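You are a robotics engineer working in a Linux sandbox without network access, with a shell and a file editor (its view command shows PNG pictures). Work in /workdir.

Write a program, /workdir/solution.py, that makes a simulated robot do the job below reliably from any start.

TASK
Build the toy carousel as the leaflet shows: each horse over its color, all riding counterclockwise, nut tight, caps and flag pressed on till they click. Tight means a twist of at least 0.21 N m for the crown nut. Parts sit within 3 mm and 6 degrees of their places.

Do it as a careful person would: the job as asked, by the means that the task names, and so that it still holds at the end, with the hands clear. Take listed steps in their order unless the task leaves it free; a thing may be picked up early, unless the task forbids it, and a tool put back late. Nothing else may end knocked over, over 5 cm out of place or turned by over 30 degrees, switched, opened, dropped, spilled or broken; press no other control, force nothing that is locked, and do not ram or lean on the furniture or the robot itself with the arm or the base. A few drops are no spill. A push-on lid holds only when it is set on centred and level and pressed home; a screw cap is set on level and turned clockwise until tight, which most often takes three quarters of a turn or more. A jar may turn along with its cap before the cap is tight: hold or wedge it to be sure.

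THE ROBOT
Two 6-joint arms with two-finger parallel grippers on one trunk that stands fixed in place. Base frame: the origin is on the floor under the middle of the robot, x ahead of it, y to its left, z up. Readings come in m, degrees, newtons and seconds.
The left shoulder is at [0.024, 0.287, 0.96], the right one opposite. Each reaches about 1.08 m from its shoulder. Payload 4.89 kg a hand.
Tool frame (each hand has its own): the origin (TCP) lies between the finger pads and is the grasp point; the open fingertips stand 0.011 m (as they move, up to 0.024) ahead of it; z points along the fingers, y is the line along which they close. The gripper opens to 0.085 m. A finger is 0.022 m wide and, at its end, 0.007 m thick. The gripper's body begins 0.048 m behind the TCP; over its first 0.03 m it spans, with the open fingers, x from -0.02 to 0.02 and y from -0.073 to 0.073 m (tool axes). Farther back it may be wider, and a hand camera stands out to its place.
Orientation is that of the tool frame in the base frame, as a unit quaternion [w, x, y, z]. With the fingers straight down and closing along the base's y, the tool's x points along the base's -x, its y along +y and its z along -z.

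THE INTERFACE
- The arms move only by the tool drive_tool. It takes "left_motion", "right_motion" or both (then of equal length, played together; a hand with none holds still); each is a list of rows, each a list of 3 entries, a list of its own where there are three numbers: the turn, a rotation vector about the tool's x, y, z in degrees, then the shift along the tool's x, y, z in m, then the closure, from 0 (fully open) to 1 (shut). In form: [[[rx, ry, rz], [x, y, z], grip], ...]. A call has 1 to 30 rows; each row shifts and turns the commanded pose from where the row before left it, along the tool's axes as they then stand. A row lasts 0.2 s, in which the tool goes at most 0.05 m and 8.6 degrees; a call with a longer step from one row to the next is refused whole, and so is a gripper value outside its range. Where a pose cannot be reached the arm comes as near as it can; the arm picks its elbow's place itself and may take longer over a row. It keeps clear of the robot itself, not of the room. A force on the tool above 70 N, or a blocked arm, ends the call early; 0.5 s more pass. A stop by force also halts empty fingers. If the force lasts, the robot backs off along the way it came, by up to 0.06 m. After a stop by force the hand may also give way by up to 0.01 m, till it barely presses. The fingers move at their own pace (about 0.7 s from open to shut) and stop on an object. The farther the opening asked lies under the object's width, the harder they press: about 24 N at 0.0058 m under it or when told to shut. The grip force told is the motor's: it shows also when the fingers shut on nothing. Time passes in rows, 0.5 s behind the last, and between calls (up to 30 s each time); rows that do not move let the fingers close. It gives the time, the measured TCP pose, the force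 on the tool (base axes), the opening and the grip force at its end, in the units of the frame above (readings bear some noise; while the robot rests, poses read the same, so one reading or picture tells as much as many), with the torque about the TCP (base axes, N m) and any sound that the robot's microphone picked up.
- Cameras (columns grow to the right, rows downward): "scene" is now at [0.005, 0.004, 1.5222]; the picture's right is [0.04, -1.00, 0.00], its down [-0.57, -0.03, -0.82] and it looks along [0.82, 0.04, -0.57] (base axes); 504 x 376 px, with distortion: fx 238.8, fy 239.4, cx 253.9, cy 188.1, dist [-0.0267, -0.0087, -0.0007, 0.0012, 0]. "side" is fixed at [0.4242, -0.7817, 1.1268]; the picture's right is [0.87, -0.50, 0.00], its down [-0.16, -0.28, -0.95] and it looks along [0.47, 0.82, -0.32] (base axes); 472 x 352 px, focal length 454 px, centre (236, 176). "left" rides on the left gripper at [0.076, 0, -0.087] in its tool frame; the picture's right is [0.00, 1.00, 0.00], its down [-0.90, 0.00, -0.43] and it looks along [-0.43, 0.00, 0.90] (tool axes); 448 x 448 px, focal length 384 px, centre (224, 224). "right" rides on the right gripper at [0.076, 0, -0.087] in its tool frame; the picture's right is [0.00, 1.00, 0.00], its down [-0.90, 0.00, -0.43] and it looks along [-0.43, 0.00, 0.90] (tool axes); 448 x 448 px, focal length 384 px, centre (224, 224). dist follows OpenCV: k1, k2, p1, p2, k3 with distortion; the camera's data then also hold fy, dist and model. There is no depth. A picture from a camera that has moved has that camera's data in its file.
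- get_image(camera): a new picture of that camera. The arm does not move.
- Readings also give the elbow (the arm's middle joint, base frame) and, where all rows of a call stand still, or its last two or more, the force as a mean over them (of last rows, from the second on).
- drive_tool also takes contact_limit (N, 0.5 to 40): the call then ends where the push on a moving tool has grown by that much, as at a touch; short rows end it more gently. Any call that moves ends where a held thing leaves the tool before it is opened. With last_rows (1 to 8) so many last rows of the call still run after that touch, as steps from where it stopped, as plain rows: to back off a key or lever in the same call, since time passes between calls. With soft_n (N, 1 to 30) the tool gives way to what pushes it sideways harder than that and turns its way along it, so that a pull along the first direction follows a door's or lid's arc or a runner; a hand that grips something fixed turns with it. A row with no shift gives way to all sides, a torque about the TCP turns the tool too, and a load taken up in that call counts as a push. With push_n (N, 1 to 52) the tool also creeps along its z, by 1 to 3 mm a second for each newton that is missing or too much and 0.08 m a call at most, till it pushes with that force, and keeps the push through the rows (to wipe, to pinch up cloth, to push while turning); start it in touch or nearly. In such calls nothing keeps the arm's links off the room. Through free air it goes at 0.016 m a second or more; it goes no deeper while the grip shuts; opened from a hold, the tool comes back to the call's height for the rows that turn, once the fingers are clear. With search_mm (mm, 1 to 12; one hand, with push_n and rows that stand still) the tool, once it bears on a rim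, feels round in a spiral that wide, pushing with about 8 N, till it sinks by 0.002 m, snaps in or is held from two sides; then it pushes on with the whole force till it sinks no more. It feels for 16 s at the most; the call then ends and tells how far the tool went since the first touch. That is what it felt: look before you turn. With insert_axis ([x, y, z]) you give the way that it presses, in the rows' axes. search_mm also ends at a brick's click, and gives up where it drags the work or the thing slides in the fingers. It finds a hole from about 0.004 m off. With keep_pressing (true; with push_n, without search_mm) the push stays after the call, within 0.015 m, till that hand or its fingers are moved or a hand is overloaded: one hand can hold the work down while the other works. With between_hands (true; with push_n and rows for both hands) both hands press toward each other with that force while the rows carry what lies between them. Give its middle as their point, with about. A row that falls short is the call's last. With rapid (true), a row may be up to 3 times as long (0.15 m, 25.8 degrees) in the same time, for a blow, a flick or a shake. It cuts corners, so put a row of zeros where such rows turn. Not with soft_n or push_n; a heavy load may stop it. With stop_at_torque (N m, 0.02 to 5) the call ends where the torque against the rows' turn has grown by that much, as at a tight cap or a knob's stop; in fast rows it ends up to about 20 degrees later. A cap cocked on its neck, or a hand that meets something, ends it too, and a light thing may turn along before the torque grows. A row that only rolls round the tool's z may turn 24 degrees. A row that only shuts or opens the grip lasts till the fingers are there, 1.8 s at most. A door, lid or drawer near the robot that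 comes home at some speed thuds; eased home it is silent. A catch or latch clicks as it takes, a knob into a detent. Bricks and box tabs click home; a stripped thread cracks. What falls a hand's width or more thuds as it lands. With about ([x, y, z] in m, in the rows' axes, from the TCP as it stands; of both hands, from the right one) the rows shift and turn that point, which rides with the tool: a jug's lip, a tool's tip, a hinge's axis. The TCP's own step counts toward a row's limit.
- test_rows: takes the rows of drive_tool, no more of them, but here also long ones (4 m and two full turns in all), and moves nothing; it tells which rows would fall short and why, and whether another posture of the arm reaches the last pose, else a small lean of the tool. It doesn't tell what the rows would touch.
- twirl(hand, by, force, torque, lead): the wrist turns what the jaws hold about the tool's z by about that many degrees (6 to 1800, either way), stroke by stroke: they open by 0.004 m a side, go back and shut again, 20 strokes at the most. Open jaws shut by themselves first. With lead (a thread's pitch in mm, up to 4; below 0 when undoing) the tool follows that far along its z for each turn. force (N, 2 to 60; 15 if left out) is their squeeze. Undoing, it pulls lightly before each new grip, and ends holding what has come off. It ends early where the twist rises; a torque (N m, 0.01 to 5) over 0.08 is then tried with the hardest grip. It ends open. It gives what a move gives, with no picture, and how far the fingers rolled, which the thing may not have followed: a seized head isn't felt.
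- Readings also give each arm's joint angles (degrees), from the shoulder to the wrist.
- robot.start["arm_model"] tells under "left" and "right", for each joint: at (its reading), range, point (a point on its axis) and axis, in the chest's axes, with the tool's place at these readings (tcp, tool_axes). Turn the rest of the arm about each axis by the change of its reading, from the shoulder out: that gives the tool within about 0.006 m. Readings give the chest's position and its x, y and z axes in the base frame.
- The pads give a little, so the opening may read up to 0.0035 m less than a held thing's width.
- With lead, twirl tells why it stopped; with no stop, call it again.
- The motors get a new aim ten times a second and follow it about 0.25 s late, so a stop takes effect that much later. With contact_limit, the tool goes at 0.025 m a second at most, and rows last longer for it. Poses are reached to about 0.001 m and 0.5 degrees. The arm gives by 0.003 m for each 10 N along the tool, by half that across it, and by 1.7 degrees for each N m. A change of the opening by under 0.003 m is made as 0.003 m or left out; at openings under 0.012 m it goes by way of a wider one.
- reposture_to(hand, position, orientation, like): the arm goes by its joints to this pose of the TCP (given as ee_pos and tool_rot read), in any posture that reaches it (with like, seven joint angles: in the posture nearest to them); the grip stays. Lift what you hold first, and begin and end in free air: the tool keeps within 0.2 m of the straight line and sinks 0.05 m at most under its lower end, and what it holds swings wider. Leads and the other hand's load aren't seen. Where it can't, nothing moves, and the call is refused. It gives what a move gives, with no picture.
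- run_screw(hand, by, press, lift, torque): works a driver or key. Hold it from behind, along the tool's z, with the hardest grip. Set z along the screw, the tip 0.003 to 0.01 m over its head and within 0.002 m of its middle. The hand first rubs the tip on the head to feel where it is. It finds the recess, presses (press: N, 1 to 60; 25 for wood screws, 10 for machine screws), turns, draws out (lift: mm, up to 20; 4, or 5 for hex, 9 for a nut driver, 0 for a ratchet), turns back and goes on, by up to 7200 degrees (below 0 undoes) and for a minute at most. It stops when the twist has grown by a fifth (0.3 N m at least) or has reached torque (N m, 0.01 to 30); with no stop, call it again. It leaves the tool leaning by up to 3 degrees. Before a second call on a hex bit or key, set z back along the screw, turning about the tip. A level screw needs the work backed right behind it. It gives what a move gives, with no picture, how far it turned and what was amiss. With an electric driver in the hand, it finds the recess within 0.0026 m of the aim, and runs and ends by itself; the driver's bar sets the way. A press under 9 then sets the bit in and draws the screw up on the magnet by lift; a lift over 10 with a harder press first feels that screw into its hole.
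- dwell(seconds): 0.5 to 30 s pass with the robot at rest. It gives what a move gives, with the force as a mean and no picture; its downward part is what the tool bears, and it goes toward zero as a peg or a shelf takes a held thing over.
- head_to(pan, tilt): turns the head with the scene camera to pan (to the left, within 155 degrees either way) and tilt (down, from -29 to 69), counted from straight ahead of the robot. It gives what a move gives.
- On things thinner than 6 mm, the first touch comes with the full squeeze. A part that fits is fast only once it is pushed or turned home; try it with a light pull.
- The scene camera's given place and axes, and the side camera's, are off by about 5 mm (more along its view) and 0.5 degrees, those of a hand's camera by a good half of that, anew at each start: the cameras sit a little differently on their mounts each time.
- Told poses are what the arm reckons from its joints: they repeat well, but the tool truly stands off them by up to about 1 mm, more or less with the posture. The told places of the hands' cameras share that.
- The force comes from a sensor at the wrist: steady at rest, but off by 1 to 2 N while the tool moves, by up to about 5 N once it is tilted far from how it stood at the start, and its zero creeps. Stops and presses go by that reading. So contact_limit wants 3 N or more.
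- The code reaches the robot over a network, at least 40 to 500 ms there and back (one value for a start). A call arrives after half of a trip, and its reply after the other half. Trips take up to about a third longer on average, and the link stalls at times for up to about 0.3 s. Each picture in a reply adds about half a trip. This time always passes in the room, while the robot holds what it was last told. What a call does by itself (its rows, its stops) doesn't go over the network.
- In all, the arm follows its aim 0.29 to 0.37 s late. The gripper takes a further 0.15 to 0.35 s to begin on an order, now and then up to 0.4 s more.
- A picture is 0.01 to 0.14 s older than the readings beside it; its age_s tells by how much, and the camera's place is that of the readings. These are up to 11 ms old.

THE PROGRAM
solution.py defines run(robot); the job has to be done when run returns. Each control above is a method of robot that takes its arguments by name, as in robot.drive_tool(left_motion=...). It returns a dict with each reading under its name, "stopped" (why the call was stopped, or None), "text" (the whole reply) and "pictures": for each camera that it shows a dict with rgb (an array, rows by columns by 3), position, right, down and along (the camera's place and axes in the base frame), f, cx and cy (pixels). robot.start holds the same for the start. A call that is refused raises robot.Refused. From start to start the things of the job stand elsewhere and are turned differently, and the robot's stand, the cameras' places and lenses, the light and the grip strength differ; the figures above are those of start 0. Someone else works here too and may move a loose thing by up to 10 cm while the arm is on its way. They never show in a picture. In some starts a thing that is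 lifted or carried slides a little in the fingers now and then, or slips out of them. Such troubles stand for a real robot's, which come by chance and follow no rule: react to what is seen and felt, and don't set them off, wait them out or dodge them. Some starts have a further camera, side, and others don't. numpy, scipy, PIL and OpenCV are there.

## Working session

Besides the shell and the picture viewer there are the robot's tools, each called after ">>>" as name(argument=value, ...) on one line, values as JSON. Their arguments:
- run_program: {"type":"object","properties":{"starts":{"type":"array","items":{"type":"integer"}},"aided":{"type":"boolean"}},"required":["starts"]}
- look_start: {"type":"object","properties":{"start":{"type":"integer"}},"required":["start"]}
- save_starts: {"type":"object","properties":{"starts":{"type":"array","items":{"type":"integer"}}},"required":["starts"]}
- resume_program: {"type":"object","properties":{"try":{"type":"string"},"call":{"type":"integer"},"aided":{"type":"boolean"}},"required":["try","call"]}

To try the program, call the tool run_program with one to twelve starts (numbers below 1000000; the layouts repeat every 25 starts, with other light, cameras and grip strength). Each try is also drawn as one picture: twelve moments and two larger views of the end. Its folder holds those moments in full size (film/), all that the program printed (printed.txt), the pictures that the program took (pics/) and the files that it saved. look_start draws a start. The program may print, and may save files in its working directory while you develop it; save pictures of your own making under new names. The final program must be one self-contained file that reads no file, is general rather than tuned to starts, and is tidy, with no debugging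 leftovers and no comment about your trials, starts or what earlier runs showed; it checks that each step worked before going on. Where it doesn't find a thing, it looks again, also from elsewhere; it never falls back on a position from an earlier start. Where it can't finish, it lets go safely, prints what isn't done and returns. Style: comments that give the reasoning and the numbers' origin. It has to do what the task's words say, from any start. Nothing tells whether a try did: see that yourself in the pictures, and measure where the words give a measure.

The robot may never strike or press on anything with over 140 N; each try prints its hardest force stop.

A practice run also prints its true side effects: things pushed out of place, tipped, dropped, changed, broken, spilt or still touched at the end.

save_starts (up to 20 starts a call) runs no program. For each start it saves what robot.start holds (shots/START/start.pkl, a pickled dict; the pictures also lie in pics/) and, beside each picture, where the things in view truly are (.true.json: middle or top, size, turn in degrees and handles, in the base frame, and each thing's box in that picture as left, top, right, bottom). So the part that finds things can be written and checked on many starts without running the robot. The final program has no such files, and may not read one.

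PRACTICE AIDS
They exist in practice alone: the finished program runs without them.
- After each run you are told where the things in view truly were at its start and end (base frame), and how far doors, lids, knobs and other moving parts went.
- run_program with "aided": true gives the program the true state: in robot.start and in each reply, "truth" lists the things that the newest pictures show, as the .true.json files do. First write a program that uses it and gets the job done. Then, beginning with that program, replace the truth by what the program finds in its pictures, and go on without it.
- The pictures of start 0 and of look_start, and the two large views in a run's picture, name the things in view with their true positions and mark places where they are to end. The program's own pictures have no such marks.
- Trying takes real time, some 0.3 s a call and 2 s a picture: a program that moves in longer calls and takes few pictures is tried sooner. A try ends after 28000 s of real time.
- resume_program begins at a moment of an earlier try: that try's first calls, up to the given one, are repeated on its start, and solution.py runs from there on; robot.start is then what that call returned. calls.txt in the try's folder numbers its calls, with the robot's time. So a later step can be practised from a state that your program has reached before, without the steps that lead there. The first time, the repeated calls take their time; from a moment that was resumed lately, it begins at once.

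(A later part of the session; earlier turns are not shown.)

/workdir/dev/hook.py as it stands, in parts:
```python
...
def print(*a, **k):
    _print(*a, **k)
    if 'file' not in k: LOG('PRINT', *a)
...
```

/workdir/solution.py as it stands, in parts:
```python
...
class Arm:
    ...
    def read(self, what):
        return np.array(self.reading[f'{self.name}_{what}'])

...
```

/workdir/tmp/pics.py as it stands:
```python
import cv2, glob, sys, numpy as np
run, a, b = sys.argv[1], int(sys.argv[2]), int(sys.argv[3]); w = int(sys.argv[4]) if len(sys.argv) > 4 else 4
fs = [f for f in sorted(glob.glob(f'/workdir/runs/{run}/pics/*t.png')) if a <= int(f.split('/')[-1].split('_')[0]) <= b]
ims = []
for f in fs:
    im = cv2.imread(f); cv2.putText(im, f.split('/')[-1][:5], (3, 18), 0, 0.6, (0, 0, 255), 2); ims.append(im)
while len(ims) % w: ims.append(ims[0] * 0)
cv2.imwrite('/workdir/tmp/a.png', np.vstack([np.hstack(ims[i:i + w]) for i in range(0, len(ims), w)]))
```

>>> run_program(starts=[170,171,172,173,174,175,176,177,178,179,180,181])

```text
start 170: the program ran to its end; ended at 1352 s after 540 calls; force stops 0; side effects: none; picture: runs/052_start170/film.png
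truly, at the start (base frame, m): carousel deck middle [0.849, 0.065, 0.843], turned -108.0 degrees; center column middle [0.66, 0.375, 0.792], turned 107.0 degrees; horse pole middle [0.903, -0.137, 0.799], turned -172.0 degrees; carousel horse middle [0.624, -0.081, 0.772], turned -90.0 degrees; horse pole middle [0.91, -0.185, 0.799], turned -172.0 degrees; carousel horse middle [0.765, -0.191, 0.772], turned -90.0 degrees; horse pole middle [0.917, -0.232, 0.799], turned -172.0 degrees; carousel horse middle [0.674, -0.226, 0.772], turned 109.0 degrees; horse pole middle [0.924, -0.28, 0.799], turned -172.0 degrees; carousel horse middle [0.844, -0.389, 0.772], turned -96.0 degrees; horse pole middle [0.931, -0.327, 0.799], turned -172.0 degrees; carousel horse middle [0.744, -0.283, 0.772], turned 93.0 degrees; striped canopy middle [0.86, 0.345, 0.768], turned -165.0 degrees; pole cap middle [0.639, -0.402, 0.748], turned -64.0 degrees; pole cap middle [0.784, -0.348, 0.748], turned 161.0 degrees; pole cap middle [0.675, 0.057, 0.748], turned 68.0 degrees
truly, at the end (base frame, m): carousel deck middle [0.848, 0.066, 0.843], turned -108.0 degrees; center column middle [0.848, 0.066, 0.822], turned 74.0 degrees; horse pole middle [0.917, 0.089, 0.804], turned 159.0 degrees; carousel horse middle [0.78, 0.088, 0.816], turned -108.0 degrees; horse pole middle [0.891, 0.008, 0.804], turned -123.0 degrees; carousel horse middle [0.806, 0.007, 0.816], turned -36.0 degrees; horse pole middle [0.848, 0.138, 0.804], turned -118.0 degrees; carousel horse middle [0.891, 0.008, 0.816], turned 36.0 degrees; horse pole middle [0.806, 0.007, 0.804], turned -157.0 degrees; carousel horse middle [0.918, 0.089, 0.816], turned 109.0 degrees; horse pole middle [0.78, 0.088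, 0.804], turned -149.0 degrees; carousel horse middle [0.848, 0.138, 0.816], turned -179.0 degrees; striped canopy middle [0.849, 0.066, 0.892], turned 180.0 degrees; pole cap middle [0.891, 0.008, 0.857], turned 31.0 degrees; pole cap middle [0.917, 0.089, 0.858], turned 140.0 degrees; pole cap middle [0.847, 0.138, 0.857], turned -166.0 degrees

start 171: the program ran to its end; ended at 1247 s after 519 calls; force stops 0; side effects: none; picture: runs/052_start171/film.png
truly, at the start (base frame, m): carousel deck middle [0.816, 0.059, 0.843], turned -91.0 degrees; center column middle [0.638, 0.256, 0.792], turned -21.0 degrees; horse pole middle [0.925, -0.144, 0.799], turned 176.0 degrees; carousel horse middle [0.748, -0.204, 0.772], turned -93.0 degrees; horse pole middle [0.922, -0.192, 0.799], turned 176.0 degrees; carousel horse middle [0.768, -0.109, 0.772], turned -112.0 degrees; horse pole middle [0.918, -0.24, 0.799], turned 176.0 degrees; carousel horse middle [0.789, -0.346, 0.772], turned 111.0 degrees; horse pole middle [0.915, -0.288, 0.799], turned 176.0 degrees; carousel horse middle [0.835, -0.365, 0.772], turned -86.0 degrees; horse pole middle [0.912, -0.336, 0.799], turned 176.0 degrees; carousel horse middle [0.854, -0.154, 0.772], turned 97.0 degrees; striped canopy middle [0.848, 0.364, 0.768], turned 84.0 degrees; pole cap middle [0.628, -0.092, 0.748], turned 173.0 degrees; pole cap middle [0.666, 0.021, 0.748], turned -26.0 degrees; pole cap middle [0.643, -0.223, 0.748], turned 103.0 degrees
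truly, at the end (base frame, m): carousel deck middle [0.815, 0.059, 0.843], turned -91.0 degrees; center column middle [0.814, 0.059, 0.822], turned -38.0 degrees; horse pole middle [0.743, 0.06, 0.804], turned -141.0 degrees; carousel horse middle [0.743, 0.06, 0.816], turned -90.0 degrees; horse pole middle [0.792, -0.009, 0.804], turned -178.0 degrees; carousel horse middle [0.792, -0.009, 0.816], turned -19.0 degrees; horse pole middle [0.793, 0.128, 0.804], turned -135.0 degrees; carousel horse middle [0.873, 0.017, 0.816], turned 53.0 degrees; horse pole middle [0.873, 0.016, 0.804], turned -176.0 degrees; carousel horse middle [0.873, 0.101, 0.817], turned 125.0 degrees; horse pole middle [0.874, 0.101, 0.804], turned 175.0 degrees; carousel horse middle [0.793, 0.128, 0.816], turned -163.0 degrees; striped canopy middle [0.814, 0.06, 0.892], turned 53.0 degrees; pole cap middle [0.873, 0.017, 0.857], turned 166.0 degrees; pole cap middle [0.874, 0.102, 0.858], turned 74.0 degrees; pole cap middle [0.793, 0.128, 0.857], turned 58.0 degrees
Trouble: the flag has to be taken in another way

start 172: the program ran to its end; ended at 1393 s after 537 calls; force stops 0; side effects: none; picture: runs/052_start172/film.png
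truly, at the start (base frame, m): carousel deck middle [0.837, 0.077, 0.843], turned -86.0 degrees; center column middle [0.657, 0.413, 0.792], turned 50.0 degrees; horse pole middle [0.953, -0.074, 0.799], turned 174.0 degrees; carousel horse middle [0.698, -0.113, 0.772], turned -61.0 degrees; horse pole middle [0.948, -0.122, 0.799], turned 174.0 degrees; carousel horse middle [0.802, -0.107, 0.772], turned -113.0 degrees; horse pole middle [0.943, -0.17, 0.799], turned 174.0 degrees; carousel horse middle [0.777, -0.279, 0.772], turned 106.0 degrees; horse pole middle [0.938, -0.217, 0.799], turned 174.0 degrees; carousel horse middle [0.824, -0.3, 0.772], turned -90.0 degrees; horse pole middle [0.932, -0.265, 0.799], turned 174.0 degrees; carousel horse middle [0.866, -0.107, 0.772], turned 82.0 degrees; striped canopy middle [0.828, 0.445, 0.768], turned 95.0 degrees; pole cap middle [0.701, -0.233, 0.748], turned -122.0 degrees; pole cap middle [0.876, -0.352, 0.748], turned 21.0 degrees; pole cap middle [0.856, -0.234, 0.748], turned -12.0 degrees
truly, at the end (base frame, m): carousel deck middle [0.836, 0.077, 0.843], turned -86.0 degrees; center column middle [0.836, 0.077, 0.822], turned 26.0 degrees; horse pole middle [0.892, 0.124, 0.804], turned 163.0 degrees; carousel horse middle [0.764, 0.072, 0.816], turned -86.0 degrees; horse pole middle [0.765, 0.072, 0.804], turned -146.0 degrees; carousel horse middle [0.819, 0.007, 0.816], turned -14.0 degrees; horse pole middle [0.809, 0.144, 0.804], turned -117.0 degrees; carousel horse middle [0.898, 0.039, 0.816], turned 58.0 degrees; horse pole middle [0.819, 0.007, 0.804], turned -172.0 degrees; carousel horse middle [0.892, 0.124, 0.816], turned 130.0 degrees; horse pole middle [0.898, 0.039, 0.804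], turned 178.0 degrees; carousel horse middle [0.809, 0.143, 0.816], turned -158.0 degrees; striped canopy middle [0.836, 0.077, 0.892], turned 74.0 degrees; pole cap middle [0.892, 0.124, 0.857], turned 19.0 degrees; pole cap middle [0.765, 0.072, 0.857], turned -24.0 degrees; pole cap middle [0.819, 0.007, 0.857], turned 25.0 degrees

start 173: the program ran to its end; ended at 1301 s after 538 calls; force stops 0; side effects: none; picture: runs/052_start173/film.png
truly, at the start (base frame, m): carousel deck middle [0.861, -0.117, 0.843], turned 8.0 degrees; center column middle [0.632, -0.188, 0.792], turned -174.0 degrees; horse pole middle [0.953, -0.292, 0.799], turned -154.0 degrees; carousel horse middle [0.692, -0.343, 0.772], turned -59.0 degrees; horse pole middle [0.974, -0.335, 0.799], turned -154.0 degrees; carousel horse middle [0.862, -0.294, 0.772], turned -103.0 degrees; horse pole middle [0.995, -0.378, 0.799], turned -154.0 degrees; carousel horse middle [0.787, -0.337, 0.772], turned 87.0 degrees; horse pole middle [1.017, -0.421, 0.799], turned -154.0 degrees; carousel horse middle [0.845, -0.51, 0.772], turned -95.0 degrees; horse pole middle [1.038, -0.465, 0.799], turned -154.0 degrees; carousel horse middle [0.794, -0.449, 0.772], turned 94.0 degrees; striped canopy middle [0.854, 0.244, 0.768], turned 114.0 degrees; pole cap middle [0.662, -0.062, 0.748], turned 59.0 degrees; pole cap middle [0.704, -0.225, 0.748], turned -77.0 degrees; pole cap middle [0.72, -0.467, 0.748], turned -5.0 degrees
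truly, at the end (base frame, m): carousel deck middle [0.86, -0.116, 0.843], turned 8.0 degrees; center column middle [0.86, -0.116, 0.822], turned -177.0 degrees; horse pole middle [0.931, -0.129, 0.804], turned -132.0 degrees; carousel horse middle [0.87, -0.187, 0.816], turned 8.0 degrees; horse pole middle [0.894, -0.053, 0.804], turned -137.0 degrees; carousel horse middle [0.931, -0.129, 0.816], turned 80.0 degrees; horse pole middle [0.87, -0.187, 0.804], turned -130.0 degrees; carousel horse middle [0.894, -0.052, 0.816], turned 152.0 degrees; horse pole middle [0.81, -0.065, 0.804], turned -136.0 degrees; carousel horse middle [0.81, -0.065, 0.816], turned -136.0 degrees; horse pole middle [0.796, -0.148, 0.804], turned -136.0 degrees; carousel horse middle [0.796, -0.148, 0.816], turned -64.0 degrees; striped canopy middle [0.861, -0.117, 0.892], turned 73.0 degrees; pole cap middle [0.894, -0.052, 0.858], turned 40.0 degrees; pole cap middle [0.81, -0.065, 0.857], turned -96.0 degrees; pole cap middle [0.796, -0.148, 0.857], turned -11.0 degrees

start 174: the program ran to its end; ended at 1260 s after 541 calls; force stops 0; side effects: none; picture: runs/052_start174/film.png
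truly, at the start (base frame, m): carousel deck middle [0.812, 0.1, 0.843], turned -90.0 degrees; center column middle [0.648, -0.039, 0.792], turned -166.0 degrees; horse pole middle [0.92, -0.102, 0.799], turned 179.0 degrees; carousel horse middle [0.765, -0.103, 0.772], turned -87.0 degrees; horse pole middle [0.919, -0.15, 0.799], turned 179.0 degrees; carousel horse middle [0.843, -0.081, 0.772], turned -83.0 degrees; horse pole middle [0.918, -0.198, 0.799], turned 179.0 degrees; carousel horse middle [0.728, -0.182, 0.772], turned 89.0 degrees; horse pole middle [0.918, -0.246, 0.799], turned 179.0 degrees; carousel horse middle [0.802, -0.317, 0.772], turned -94.0 degrees; horse pole middle [0.917, -0.294, 0.799], turned 179.0 degrees; carousel horse middle [0.83, -0.203, 0.772], turned 97.0 degrees; striped canopy middle [0.803, 0.349, 0.768], turned 92.0 degrees; pole cap middle [0.803, -0.04, 0.748], turned -143.0 degrees; pole cap middle [0.672, 0.058, 0.748], turned 81.0 degrees; pole cap middle [0.762, -0.266, 0.748], turned 25.0 degrees
truly, at the end (base frame, m): carousel deck middle [0.812, 0.1, 0.843], turned -90.0 degrees; center column middle [0.812, 0.099, 0.822], turned -136.0 degrees; horse pole middle [0.87, 0.142, 0.804], turned 116.0 degrees; carousel horse middle [0.74, 0.099, 0.816], turned -90.0 degrees; horse pole middle [0.74, 0.099, 0.804], turned -140.0 degrees; carousel horse middle [0.79, 0.03, 0.816], turned -18.0 degrees; horse pole middle [0.79, 0.031, 0.804], turned -158.0 degrees; carousel horse middle [0.87, 0.058, 0.816], turned 54.0 degrees; horse pole middle [0.789, 0.168, 0.804], turned -123.0 degrees; carousel horse middle [0.87, 0.142, 0.816], turned 126.0 degrees; horse pole middle [0.871, 0.058, 0.804], turned -127.0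 degrees; carousel horse middle [0.79, 0.167, 0.816], turned -162.0 degrees; striped canopy middle [0.812, 0.099, 0.892], turned 81.0 degrees; pole cap middle [0.789, 0.168, 0.857], turned 86.0 degrees; pole cap middle [0.87, 0.142, 0.857], turned 168.0 degrees; pole cap middle [0.74, 0.099, 0.857], turned 41.0 degrees
Trouble: the fingers missed the cap

start 175: the program ran to its end; ended at 1276 s after 535 calls; force stops 0; side effects: none; picture: runs/052_start175/film.png
truly, at the start (base frame, m): carousel deck middle [0.801, 0.078, 0.843], turned -92.0 degrees; center column middle [0.646, 0.474, 0.792], turned -134.0 degrees; horse pole middle [0.914, -0.098, 0.799], turned -175.0 degrees; carousel horse middle [0.68, -0.13, 0.772], turned -66.0 degrees; horse pole middle [0.918, -0.146, 0.799], turned -175.0 degrees; carousel horse middle [0.732, -0.097, 0.772], turned -91.0 degrees; horse pole middle [0.922, -0.194, 0.799], turned -175.0 degrees; carousel horse middle [0.636, -0.227, 0.772], turned 95.0 degrees; horse pole middle [0.926, -0.241, 0.799], turned -175.0 degrees; carousel horse middle [0.806, -0.315, 0.772], turned -94.0 degrees; horse pole middle [0.93, -0.289, 0.799], turned -175.0 degrees; carousel horse middle [0.851, -0.123, 0.772], turned 117.0 degrees; striped canopy middle [0.877, 0.377, 0.768], turned 86.0 degrees; pole cap middle [0.733, -0.265, 0.748], turned -81.0 degrees; pole cap middle [1.055, -0.149, 0.748], turned 108.0 degrees; pole cap middle [0.746, -0.224, 0.748], turned -113.0 degrees
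truly, at the end (base frame, m): carousel deck middle [0.8, 0.078, 0.843], turned -92.0 degrees; center column middle [0.799, 0.079, 0.822], turned -174.0 degrees; horse pole middle [0.859, 0.12, 0.804], turned 155.0 degrees; carousel horse middle [0.728, 0.08, 0.816], turned -92.0 degrees; horse pole middle [0.857, 0.035, 0.804], turned -158.0 degrees; carousel horse middle [0.776, 0.01, 0.816], turned -20.0 degrees; horse pole middle [0.779, 0.147, 0.804], turned -114.0 degrees; carousel horse middle [0.858, 0.035, 0.816], turned 53.0 degrees; horse pole middle [0.776, 0.01, 0.804], turned -167.0 degrees; carousel horse middle [0.859, 0.119, 0.816], turned 125.0 degrees; horse pole middle [0.728, 0.08, 0.804], turned -163.0 degrees; carousel horse middle [0.779, 0.147, 0.816], turned -164.0 degrees; striped canopy middle [0.8, 0.078, 0.892], turned 64.0 degrees; pole cap middle [0.859, 0.12, 0.857], turned -16.0 degrees; pole cap middle [0.728, 0.08, 0.857], turned 147.0 degrees; pole cap middle [0.779, 0.147, 0.857], turned -59.0 degrees

start 176: the program ran to its end; ended at 1360 s after 574 calls; force stops 0; side effects: none; picture: runs/052_start176/film.png
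truly, at the start (base frame, m): carousel deck middle [0.785, 0.063, 0.843], turned 97.0 degrees; center column middle [0.626, 0.147, 0.792], turned 76.0 degrees; horse pole middle [0.938, -0.179, 0.799], turned 170.0 degrees; carousel horse middle [0.703, -0.122, 0.772], turned -104.0 degrees; horse pole middle [0.93, -0.226, 0.799], turned 170.0 degrees; carousel horse middle [0.949, -0.082, 0.772], turned -89.0 degrees; horse pole middle [0.921, -0.273, 0.799], turned 170.0 degrees; carousel horse middle [0.759, -0.214, 0.772], turned 67.0 degrees; horse pole middle [0.913, -0.32, 0.799], turned 170.0 degrees; carousel horse middle [0.841, -0.35, 0.772], turned -75.0 degrees; horse pole middle [0.905, -0.368, 0.799], turned 170.0 degrees; carousel horse middle [0.854, -0.205, 0.772], turned 86.0 degrees; striped canopy middle [0.858, 0.371, 0.768], turned -88.0 degrees; pole cap middle [0.998, -0.191, 0.748], turned -93.0 degrees; pole cap middle [0.751, -0.107, 0.748], turned 102.0 degrees; pole cap middle [0.807, -0.28, 0.748], turned 58.0 degrees
truly, at the end (base frame, m): carousel deck middle [0.783, 0.063, 0.843], turned 97.0 degrees; center column middle [0.783, 0.064, 0.822], turned 77.0 degrees; horse pole middle [0.72, 0.097, 0.804], turned -158.0 degrees; carousel horse middle [0.855, 0.073, 0.816], turned 97.0 degrees; horse pole middle [0.731, 0.014, 0.804], turned 180.0 degrees; carousel horse middle [0.796, 0.134, 0.816], turned 169.0 degrees; horse pole middle [0.796, 0.134, 0.804], turned -138.0 degrees; carousel horse middle [0.719, 0.098, 0.816], turned -119.0 degrees; horse pole middle [0.814, -0.001, 0.804], turned 173.0 degrees; carousel horse middle [0.731, 0.014, 0.816], turned -47.0 degrees; horse pole middle [0.855, 0.073, 0.804],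 turned -141.0 degrees; carousel horse middle [0.815, -0.001, 0.816], turned 24.0 degrees; striped canopy middle [0.784, 0.064, 0.892], turned -110.0 degrees; pole cap middle [0.731, 0.014, 0.857], turned -98.0 degrees; pole cap middle [0.719, 0.097, 0.857], turned 99.0 degrees; pole cap middle [0.815, -0.001, 0.857], turned 110.0 degrees
Trouble: the cap slipped out of the fingers

start 177: the program ran to its end; ended at 2057 s after 780 calls; force stops 0; side effects: cs bead0 on the floor; picture: runs/052_start177/film.png
truly, at the start (base frame, m): carousel deck middle [0.848, 0.044, 0.843], turned 0.0 degrees; center column middle [0.651, 0.036, 0.792], turned 39.0 degrees; horse pole middle [0.928, -0.14, 0.799], turned 179.0 degrees; carousel horse middle [0.704, -0.144, 0.772], turned -106.0 degrees; horse pole middle [0.927, -0.188, 0.799], turned 179.0 degrees; carousel horse middle [0.808, -0.132, 0.772], turned -96.0 degrees; horse pole middle [0.926, -0.236, 0.799], turned 179.0 degrees; carousel horse middle [0.738, -0.263, 0.772], turned 76.0 degrees; horse pole middle [0.925, -0.284, 0.799], turned 179.0 degrees; carousel horse middle [0.803, -0.35, 0.772], turned -81.0 degrees; horse pole middle [0.924, -0.332, 0.799], turned 179.0 degrees; carousel horse middle [0.864, -0.293, 0.772], turned 69.0 degrees; striped canopy middle [0.827, 0.373, 0.768], turned 115.0 degrees; pole cap middle [0.652, -0.055, 0.748], turned -124.0 degrees; pole cap middle [0.636, -0.338, 0.748], turned -84.0 degrees; pole cap middle [0.989, -0.095, 0.748], turned 178.0 degrees
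truly, at the end (base frame, m): carousel deck middle [0.845, 0.045, 0.843], turned 0.0 degrees; center column middle [0.845, 0.045, 0.822], turned 35.0 degrees; horse pole middle [0.887, 0.104, 0.804], turned -175.0 degrees; carousel horse middle [0.846, -0.027, 0.816], turned 0.0 degrees; horse pole middle [0.802, 0.103, 0.804], turned -114.0 degrees; carousel horse middle [0.914, 0.023, 0.816], turned 72.0 degrees; horse pole middle [0.777, 0.022, 0.804], turned 170.0 degrees; carousel horse middle [0.887, 0.103, 0.816], turned 144.0 degrees; horse pole middle [0.846, -0.027, 0.804], turned -157.0 degrees; carousel horse middle [0.802, 0.102, 0.816], turned -144.0 degrees; horse pole middle [0.914, 0.023, 0.804], turned -168.0 degrees; carousel horse middle [0.777, 0.022, 0.816], turned -72.0 degrees; striped canopy middle [0.827, 0.373, 0.768], turned 115.0 degrees; pole cap middle [0.436, -0.144, 0.008], turned -40.0 degrees; pole cap middle [0.636, -0.338, 0.748], turned -84.0 degrees; pole cap middle [0.659, 0.07, 0.748], turned -142.0 degrees
Trouble: the pole slipped out of the fingers
Trouble: the blue horse slipped out of the fingers
Trouble: no way was found to bring a pole to its place
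Trouble: no way was found to bring a horse to its place
Trouble: no way was found to bring a horse to its place
Trouble: no way was found to bring a horse to its place
Trouble: no way was found to bring a horse to its place
Trouble: no way was found to bring a horse to its place
Trouble: no way was found to bring a horse to its place
Trouble: the cap slipped out of the fingers
Trouble: the cap slipped out of the fingers
Trouble: the cap was not found
Trouble: the cap was not found
Trouble: the cap was not found
Trouble: the cap was not found
Trouble: the cap was not found
Trouble: the cap was not found
Trouble: the cap was not found
Trouble: the cap was not found
Trouble: the cap was not found
Trouble: the cap was not found
Giving up: the cap was not found
Not done: cap (5 of 5).
Not done: canopy (1 of 1).
Not done: nut (1 of 1).
Not done: flag (1 of 1).

start 178: the program ran to its end; ended at 1250 s after 525 calls; force stops 0; side effects: none; picture: runs/052_start178/film.png
truly, at the start (base frame, m): carousel deck middle [0.807, 0.089, 0.843], turned -76.0 degrees; center column middle [0.693, 0.315, 0.792], turned -60.0 degrees; horse pole middle [0.937, -0.101, 0.799], turned 168.0 degrees; carousel horse middle [0.633, -0.065, 0.772], turned -65.0 degrees; horse pole middle [0.927, -0.148, 0.799], turned 168.0 degrees; carousel horse middle [0.745, -0.098, 0.772], turned -62.0 degrees; horse pole middle [0.916, -0.195, 0.799], turned 168.0 degrees; carousel horse middle [0.778, -0.188, 0.772], turned 130.0 degrees; horse pole middle [0.906, -0.241, 0.799], turned 168.0 degrees; carousel horse middle [0.823, -0.304, 0.772], turned -101.0 degrees; horse pole middle [0.896, -0.288, 0.799], turned 168.0 degrees; carousel horse middle [0.838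, -0.201, 0.772], turned 93.0 degrees; striped canopy middle [0.856, 0.355, 0.768], turned -175.0 degrees; pole cap middle [0.596, 0.014, 0.748], turned -162.0 degrees; pole cap middle [0.665, -0.281, 0.748], turned 1.0 degrees; pole cap middle [0.604, 0.075, 0.748], turned 20.0 degrees
truly, at the end (base frame, m): carousel deck middle [0.805, 0.089, 0.843], turned -77.0 degrees; center column middle [0.805, 0.089, 0.822], turned -71.0 degrees; horse pole middle [0.735, 0.072, 0.804], turned -138.0 degrees; carousel horse middle [0.735, 0.072, 0.816], turned -77.0 degrees; horse pole middle [0.768, 0.15, 0.804], turned -132.0 degrees; carousel horse middle [0.799, 0.018, 0.816], turned -5.0 degrees; horse pole middle [0.799, 0.017, 0.804], turned -177.0 degrees; carousel horse middle [0.872, 0.061, 0.816], turned 67.0 degrees; horse pole middle [0.852, 0.144, 0.804], turned 178.0 degrees; carousel horse middle [0.853, 0.144, 0.816], turned 139.0 degrees; horse pole middle [0.872, 0.061, 0.804], turned -173.0 degrees; carousel horse middle [0.768, 0.15, 0.816], turned -149.0 degrees; striped canopy middle [0.805, 0.089, 0.892], turned 158.0 degrees; pole cap middle [0.852, 0.144, 0.857], turned -47.0 degrees; pole cap middle [0.735, 0.072, 0.857], turned 34.0 degrees; pole cap middle [0.872, 0.061, 0.857], turned 62.0 degrees
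Trouble: the flag has to be taken in another way

start 179: the program ran to its end; ended at 1478 s after 527 calls; force stops 0; side effects: none; picture: runs/052_start179/film.png
truly, at the start (base frame, m): carousel deck middle [0.843, -0.028, 0.843], turned -110.0 degrees; center column middle [0.672, 0.182, 0.792], turned -110.0 degrees; horse pole middle [0.892, -0.226, 0.799], turned -178.0 degrees; carousel horse middle [0.759, -0.3, 0.772], turned -110.0 degrees; horse pole middle [0.894, -0.273, 0.799], turned -178.0 degrees; carousel horse middle [0.82, -0.234, 0.772], turned -60.0 degrees; horse pole middle [0.895, -0.321, 0.799], turned -178.0 degrees; carousel horse middle [0.683, -0.303, 0.772], turned 132.0 degrees; horse pole middle [0.897, -0.369, 0.799], turned -178.0 degrees; carousel horse middle [0.814, -0.479, 0.772], turned -82.0 degrees; horse pole middle [0.899, -0.417, 0.799], turned -178.0 degrees; carousel horse middle [0.957, -0.25, 0.772], turned 78.0 degrees; striped canopy middle [0.852, 0.266, 0.768], turned 158.0 degrees; pole cap middle [0.743, -0.391, 0.748], turned -71.0 degrees; pole cap middle [0.674, -0.384, 0.748], turned 112.0 degrees; pole cap middle [0.68, -0.204, 0.748], turned 75.0 degrees
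truly, at the end (base frame, m): carousel deck middle [0.843, -0.028, 0.843], turned -110.0 degrees; center column middle [0.842, -0.029, 0.822], turned -112.0 degrees; horse pole middle [0.912, -0.007, 0.804], turned -112.0 degrees; carousel horse middle [0.774, -0.004, 0.816], turned -109.0 degrees; horse pole middle [0.884, -0.087, 0.804], turned -176.0 degrees; carousel horse middle [0.799, -0.085, 0.816], turned -38.0 degrees; horse pole middle [0.844, 0.044, 0.804], turned -122.0 degrees; carousel horse middle [0.884, -0.087, 0.816], turned 34.0 degrees; horse pole middle [0.799, -0.085, 0.804], turned -180.0 degrees; carousel horse middle [0.911, -0.007, 0.816], turned 106.0 degrees; horse pole middle [0.775, -0.004, 0.804], turned -149.0 degrees; carousel horse middle [0.844, 0.044, 0.816], turned 178.0 degrees; striped canopy middle [0.842, -0.028, 0.892], turned 132.0 degrees; pole cap middle [0.884, -0.087, 0.857], turned 14.0 degrees; pole cap middle [0.912, -0.007, 0.857], turned -171.0 degrees; pole cap middle [0.844, 0.044, 0.858], turned 63.0 degrees

start 180: the program ran to its end; ended at 892 s after 358 calls; force stops 0; side effects: none; picture: runs/052_start180/film.png
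truly, at the start (base frame, m): carousel deck middle [0.824, -0.011, 0.843], turned 4.0 degrees; center column middle [0.645, 0.341, 0.792], turned 3.0 degrees; horse pole middle [0.957, -0.212, 0.799], turned -179.0 degrees; carousel horse middle [0.789, -0.236, 0.772], turned -109.0 degrees; horse pole middle [0.957, -0.26, 0.799], turned -179.0 degrees; carousel horse middle [0.904, -0.214, 0.772], turned -97.0 degrees; horse pole middle [0.958, -0.308, 0.799], turned -179.0 degrees; carousel horse middle [0.693, -0.231, 0.772], turned 112.0 degrees; horse pole middle [0.959, -0.356, 0.799], turned -179.0 degrees; carousel horse middle [0.722, -0.357, 0.772], turned -58.0 degrees; horse pole middle [0.96, -0.404, 0.799], turned -179.0 degrees; carousel horse middle [0.825, -0.342, 0.772], turned 74.0 degrees; striped canopy middle [0.835, 0.32, 0.768], turned -3.0 degrees; pole cap middle [0.67, -0.447, 0.748], turned -132.0 degrees; pole cap middle [0.677, -0.109, 0.748], turned 85.0 degrees; pole cap middle [0.65, -0.348, 0.748], turned -110.0 degrees
truly, at the end (base frame, m): carousel deck middle [0.824, -0.011, 0.843], turned 4.0 degrees; center column middle [0.823, -0.011, 0.822], turned -34.0 degrees; horse pole middle [0.893, -0.029, 0.804], turned -154.0 degrees; carousel horse middle [0.789, -0.236, 0.772], turned -109.0 degrees; horse pole middle [0.85, -0.008, 0.777], turned -139.0 degrees; carousel horse middle [0.904, -0.214, 0.772], turned -97.0 degrees; horse pole middle [1.155, -0.102, 0.747], turned 175.0 degrees; carousel horse middle [0.693, -0.231, 0.772], turned 112.0 degrees; horse pole middle [0.862, 0.05, 0.804], turned -142.0 degrees; carousel horse middle [0.722, -0.357, 0.772], turned -58.0 degrees; horse pole middle [0.829, -0.083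, 0.804], turned -146.0 degrees; carousel horse middle [0.825, -0.342, 0.772], turned 74.0 degrees; striped canopy middle [0.835, 0.32, 0.768], turned -3.0 degrees; pole cap middle [0.67, -0.447, 0.748], turned -132.0 degrees; pole cap middle [0.677, -0.109, 0.748], turned 85.0 degrees; pole cap middle [0.65, -0.348, 0.748], turned -110.0 degrees
Trouble: the pole slipped out of the fingers
Trouble: the pole slipped out of the fingers
Trouble: no way was found to bring a pole to its place
Trouble: no way was found to bring a pole to its place
Trouble: no way was found to bring a pole to its place
Trouble: no way was found to bring a pole to its place
Trouble: no way was found to bring a pole to its place
Trouble: no way was found to bring a pole to its place
Trouble: no way was found to bring a pole to its place
Trouble: no way was found to bring a pole to its place
Trouble: no way was found to bring a pole to its place
Trouble: no way was found to bring a pole to its place
Trouble: no way was found to bring a pole to its place
Trouble: no way was found to bring a pole to its place
Giving up: no way was found to bring a pole to its place
Not done: pole (2 of 5).
Not done: horse (5 of 5).
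Not done: cap (5 of 5).
Not done: canopy (1 of 1).
Not done: nut (1 of 1).
Not done: flag (1 of 1).

start 181: the program ran to its end; ended at 1961 s after 700 calls; force stops 0; side effects: none; picture: runs/052_start181/film.png
truly, at the start (base frame, m): carousel deck middle [0.834, -0.021, 0.843], turned -86.0 degrees; center column middle [0.665, 0.03, 0.792], turned -110.0 degrees; horse pole middle [0.911, -0.21, 0.799], turned 175.0 degrees; carousel horse middle [0.759, -0.239, 0.772], turned -125.0 degrees; horse pole middle [0.907, -0.258, 0.799], turned 175.0 degrees; carousel horse middle [0.835, -0.207, 0.772], turned -85.0 degrees; horse pole middle [0.902, -0.306, 0.799], turned 175.0 degrees; carousel horse middle [0.629, -0.267, 0.772], turned 95.0 degrees; horse pole middle [0.897, -0.354, 0.799], turned 175.0 degrees; carousel horse middle [0.817, -0.418, 0.772], turned -116.0 degrees; horse pole middle [0.893, -0.401, 0.799], turned 175.0 degrees; carousel horse middle [0.831, -0.324, 0.772], turned 97.0 degrees; striped canopy middle [0.848, 0.259, 0.768], turned -97.0 degrees; pole cap middle [0.685, -0.344, 0.748], turned 129.0 degrees; pole cap middle [0.625, -0.181, 0.748], turned -87.0 degrees; pole cap middle [1.102, -0.22, 0.748], turned -130.0 degrees
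truly, at the end (base frame, m): carousel deck middle [0.832, -0.021, 0.843], turned -86.0 degrees; center column middle [0.832, -0.021, 0.822], turned -114.0 degrees; horse pole middle [0.76, -0.026, 0.804], turned -172.0 degrees; carousel horse middle [0.761, -0.026, 0.816], turned -86.0 degrees; horse pole middle [0.805, 0.046, 0.804], turned -138.0 degrees; carousel horse middle [0.815, -0.091, 0.816], turned -14.0 degrees; horse pole middle [0.815, -0.091, 0.804], turned -170.0 degrees; carousel horse middle [0.893, -0.058, 0.816], turned 57.0 degrees; horse pole middle [0.887, 0.026, 0.804], turned 173.0 degrees; carousel horse middle [0.887, 0.026, 0.816], turned 130.0 degrees; horse pole middle [0.893, -0.059, 0.804], turned -171.0 degrees; carousel horse middle [0.805, 0.046, 0.816], turned -158.0 degrees; striped canopy middle [0.832, -0.021, 0.892], turned -127.0 degrees; pole cap middle [0.805, 0.046, 0.857], turned -175.0 degrees; pole cap middle [0.887, 0.026, 0.857], turned -9.0 degrees; pole cap middle [0.76, -0.026, 0.857], turned -83.0 degrees
Trouble: the yellow horse slipped out of the fingers
Trouble: the white horse slipped out of the fingers
Trouble: the canopy slipped out of the fingers
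```

```bash
cd /workdir; cmp solution.py final_v6.py && echo same; ls runs | tail -3; ls runs/052_start180/pics | grep png | tr '\n' ' '; echo; sed -n 60,125p runs/052_start180/calls.txt | tr '\n' ';'
```

```text
same
052_start179
052_start180
052_start181
000_left.png 000_right.png 000_scene.png 000_side.png 004_right.png 006_right.png 009_right.png 011_right.png 014_right.png 016_right.png 019_right.png 021_right.png 024_right.png 026_right.png 029_right.png 033_left.png 036_left.png 038_left.png 041_left.png 043_left.png 046_left.png 048_left.png 051_left.png 053_left.png 056_left.png 058_left.png 062_left.png 069_left.png 083_left.png 088_right.png 094_right.png 102_right.png 106_right.png 118_left.png 123_right.png 125_right.png 128_right.png 132_right.png 143_right.png 145_right.png 147_right.png 151_right.png 156_right.png 163_right.png 168_right.png 173_right.png 180_right.png 184_right.png 187_right.png 189_right.png 191_right.png 193_right.png 196_right.png 198_right.png 200_right.png 203_right.png 205_right.png 207_right.png 209_right.png 211_right.png 214_right.png 217_left.png 220_left.png 222_left.png 224_left.png 227_right.png 229_right.png 231_right.png 233_right.png 236_right.png 238_right.png 240_right.png 242_right.png 244_right.png 246_right.png 249_right.png 251_right.png 253_right.png 255_right.png 258_right.png 260_right.png 262_right.png 264_right.png 266_right.png 269_right.png 271_right.png 273_right.png 275_right.png 277_right.png 279_right.png 283_left.png 285_left.png 287_left.png 289_left.png 292_right.png 294_right.png 296_right.png 298_right.png 301_right.png 303_right.png 305_right.png 307_right.png 309_right.png 311_right.png 313_right.png 316_right.png 318_right.png 320_right.png 322_right.png 324_right.png 326_right.png 328_right.png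 331_right.png 333_right.png 335_right.png 337_right.png 339_right.png 341_right.png 343_right.png 347_left.png 349_left.png 351_left.png 353_left.png 356_right.png 358_right.png 360_right.png 362_right.png 364_right.png 366_right.png 368_right.png 371_right.png 373_right.png 375_right.png 377_right.png 379_right.png 381_right.png 383_right.png 386_right.png 388_right.png 390_right.png 392_right.png 394_right.png 396_right.png 398_right.png 400_right.png 403_right.png 405_right.png 407_right.png 
60 129.9 s drive_tool;61 135.6 s drive_tool;62 137.8 s drive_tool;63 139.4 s drive_tool;64 139.4 s get_image;65 146.3 s drive_tool;66 148.1 s drive_tool;67 152.6 s drive_tool;68 152.8 s get_image;69 154.6 s drive_tool;70 157.4 s drive_tool;71 158.7 s drive_tool;72 161.5 s drive_tool;73 161.6 s get_image;74 163.2 s drive_tool;75 167.7 s drive_tool;76 170.2 s drive_tool;77 171.6 s drive_tool;78 173.1 s drive_tool;79 173.2 s get_image;80 175.3 s drive_tool;81 176.7 s drive_tool;82 179.0 s drive_tool;83 179.1 s get_image;84 180.9 s drive_tool;85 183.6 s drive_tool;86 184.9 s drive_tool;87 188.1 s drive_tool;88 190.7 s dwell;89 192.2 s drive_tool;90 197.4 s drive_tool;91 199.0 s drive_tool;92 203.9 s drive_tool;93 204.0 s get_image;94 210.4 s drive_tool;95 212.2 s drive_tool;96 217.5 s drive_tool;97 217.6 s get_image;98 220.7 s drive_tool;99 220.8 s get_image;100 225.5 s drive_tool;101 225.5 s get_image;102 231.5 s drive_tool;103 233.1 s drive_tool;104 236.2 s drive_tool;105 236.3 s get_image;106 238.0 s drive_tool;107 240.8 s drive_tool;108 242.1 s drive_tool;109 245.0 s drive_tool;110 247.6 s dwell;111 249.3 s drive_tool;112 251.2 s drive_tool;113 253.9 s drive_tool;114 254.0 s get_image;115 258.2 s drive_tool;116 258.3 s get_image;117 261.2 s drive_tool;118 261.3 s get_image;119 267.2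 s drive_tool;120 270.0 s drive_tool;121 270.1 s get_image;122 271.8 s drive_tool;123 274.6 s drive_tool;124 276.1 s drive_tool;125 281.0 s drive_tool;
```

View /workdir/runs/052_start180/film.png

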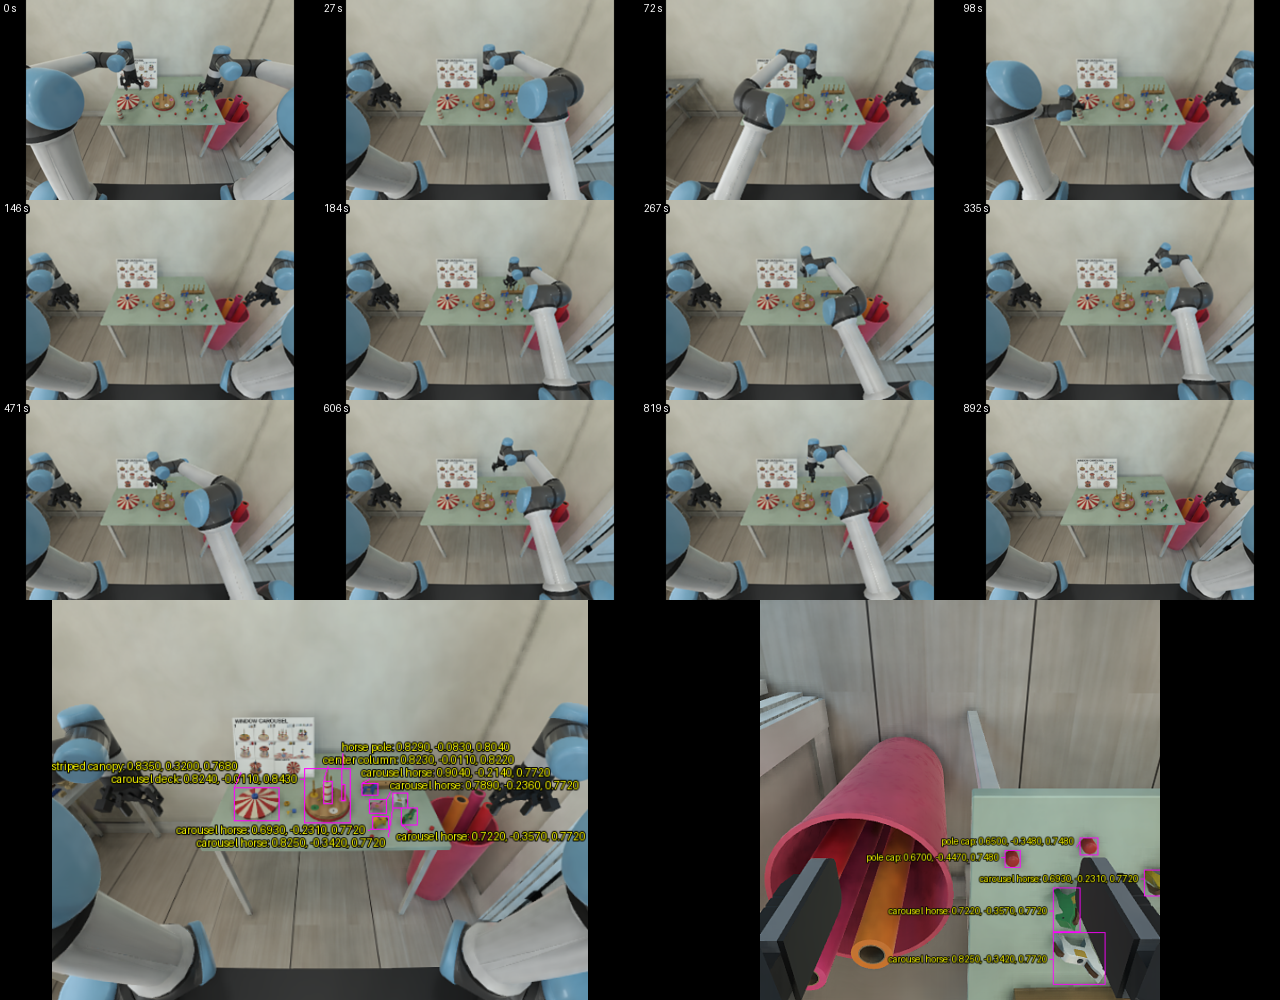

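```bash
cd /workdir; python tmp/pics.py 052_start180 118 200 5; python - <<'E'
import cv2
im=cv2.imread('/workdir/tmp/a.png'); cv2.imwrite('/workdir/tmp/a.png',cv2.resize(im,None,fx=0.8,fy=0.8,interpolation=cv2.INTER_AREA))
E
```

```text
(no output)
```

View /workdir/tmp/a.png

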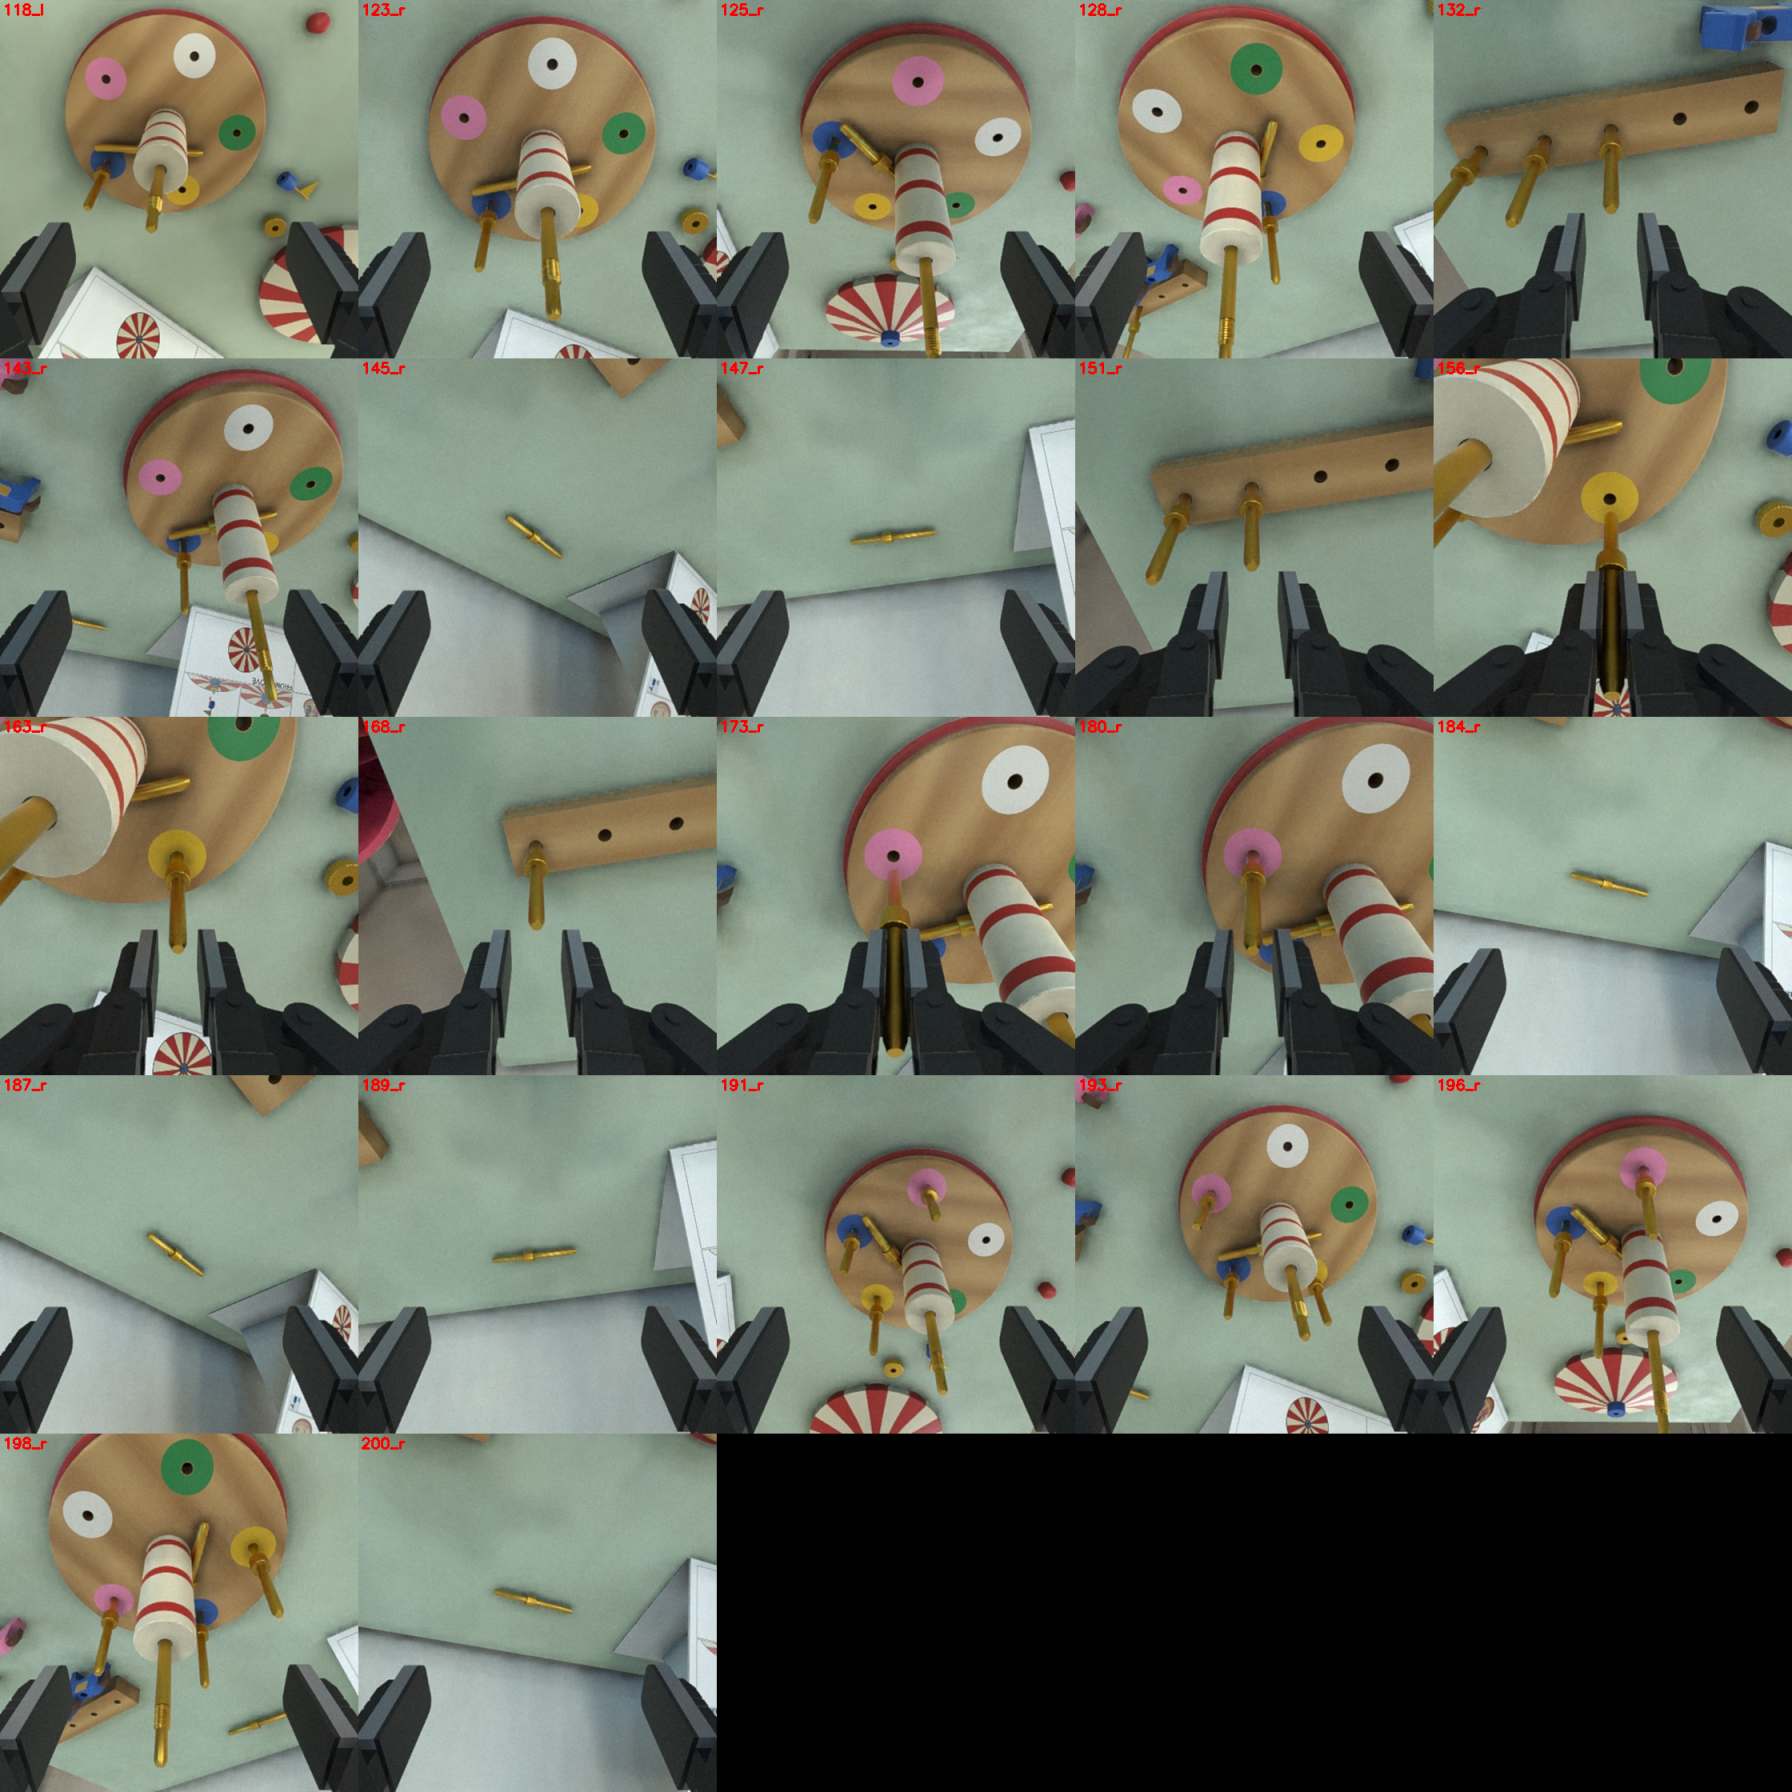

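```bash
cd /workdir; python - <<'E'
import glob,re,os,collections
tot=collections.Counter(); n=0; ns=0
for d in sorted(glob.glob('runs/0*_start*')):
    r=int(d[5:8])
    if r<20 or not os.path.exists(d+'/printed.txt'): continue
    t=open(d+'/printed.txt').read(); src=open(d+'/solution.py').read()
    if 'DEV: go on' in src or 'class Job' not in src: continue
    drops='lets parts go' in src
    sl=re.findall(r'the (?:\w+ )?(\w+) slipped',t); k=t.count('dropped on purpose')
    bad='Not done' in t
    if not drops: n+=1; ns+=bool(sl); tot.update(sl)
    if sl or bad or k: print(d[5:], 'DROPS %d'%k if drops else '', sl, '| FAIL '+(re.findall('Giving up: (.*)',t) or re.findall('Not done.*',t))[0] if bad else '')
print(n,ns,tot)
E
```

```text
020_start54  ['horse', 'horse', 'horse', 'horse'] 
020_start57  ['column'] 
021_start57  ['cap', 'cap'] 
022_start59 DROPS 5 [] | FAIL the nut was not found
022_start60 DROPS 3 [] | FAIL the fingers met something on their way down
022_start61 DROPS 4 [] | FAIL no way was found to bring a cap to its place
022_start62 DROPS 6 [] 
022_start63 DROPS 7 [] 
022_start64 DROPS 5 ['horse', 'horse', 'horse'] | FAIL the blue horse was not found
024_start70  ['nut'] 
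024_start71  ['horse'] 
024_start72  ['horse'] 
025_start78  ['horse'] 
025_start79  ['cap'] 
025_start83  ['horse', 'canopy'] 
026_start89 DROPS 0 ['horse'] 
026_start90 DROPS 1 [] | FAIL the flag was not found
026_start91 DROPS 1 [] | FAIL the flag was not found
026_start93 DROPS 2 ['cap'] 
026_start94 DROPS 4 ['pole'] 
026_start95 DROPS 1 [] | FAIL no way was found to bring a pole to its place
026_start96 DROPS 2 [] 
026_start98 DROPS 1 [] | FAIL the column was not found
027_start101  ['column'] 
027_start102  ['column', 'cap'] | FAIL no way was found to bring a cap to its place
027_start103  ['horse'] 
027_start104  ['nut'] 
027_start105  [] | FAIL the green horse was not found
027_start99  ['canopy'] 
030_start114  ['cap'] 
030_start118  ['horse', 'flag'] 
030_start121  ['pole'] | FAIL no way was found to bring a pole to its place
032_start135  ['nut', 'nut'] 
032_start142  ['nut', 'nut'] 
032_start144  ['column'] 
045_start156  ['horse', 'cap'] 
046_start159  ['column'] 
046_start162  [] | FAIL Not done: cap (1 of 5).
046_start163  ['horse'] 
046_start166  ['pole'] | FAIL the pole is not where it was
046_start168  ['horse'] 
046_start169  ['horse', 'horse', 'nut'] 
050_start113  ['nut'] 
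050_start162  ['horse', 'horse'] 
052_start176  ['cap'] 
052_start177  ['pole', 'horse', 'cap', 'cap'] | FAIL the cap was not found
052_start180  ['pole', 'pole'] | FAIL no way was found to bring a pole to its place
052_start181  ['horse', 'horse', 'canopy'] 
125 32 Counter({'horse': 20, 'cap': 9, 'nut': 8, 'column': 5, 'pole': 5, 'canopy': 3, 'flag': 1})
```

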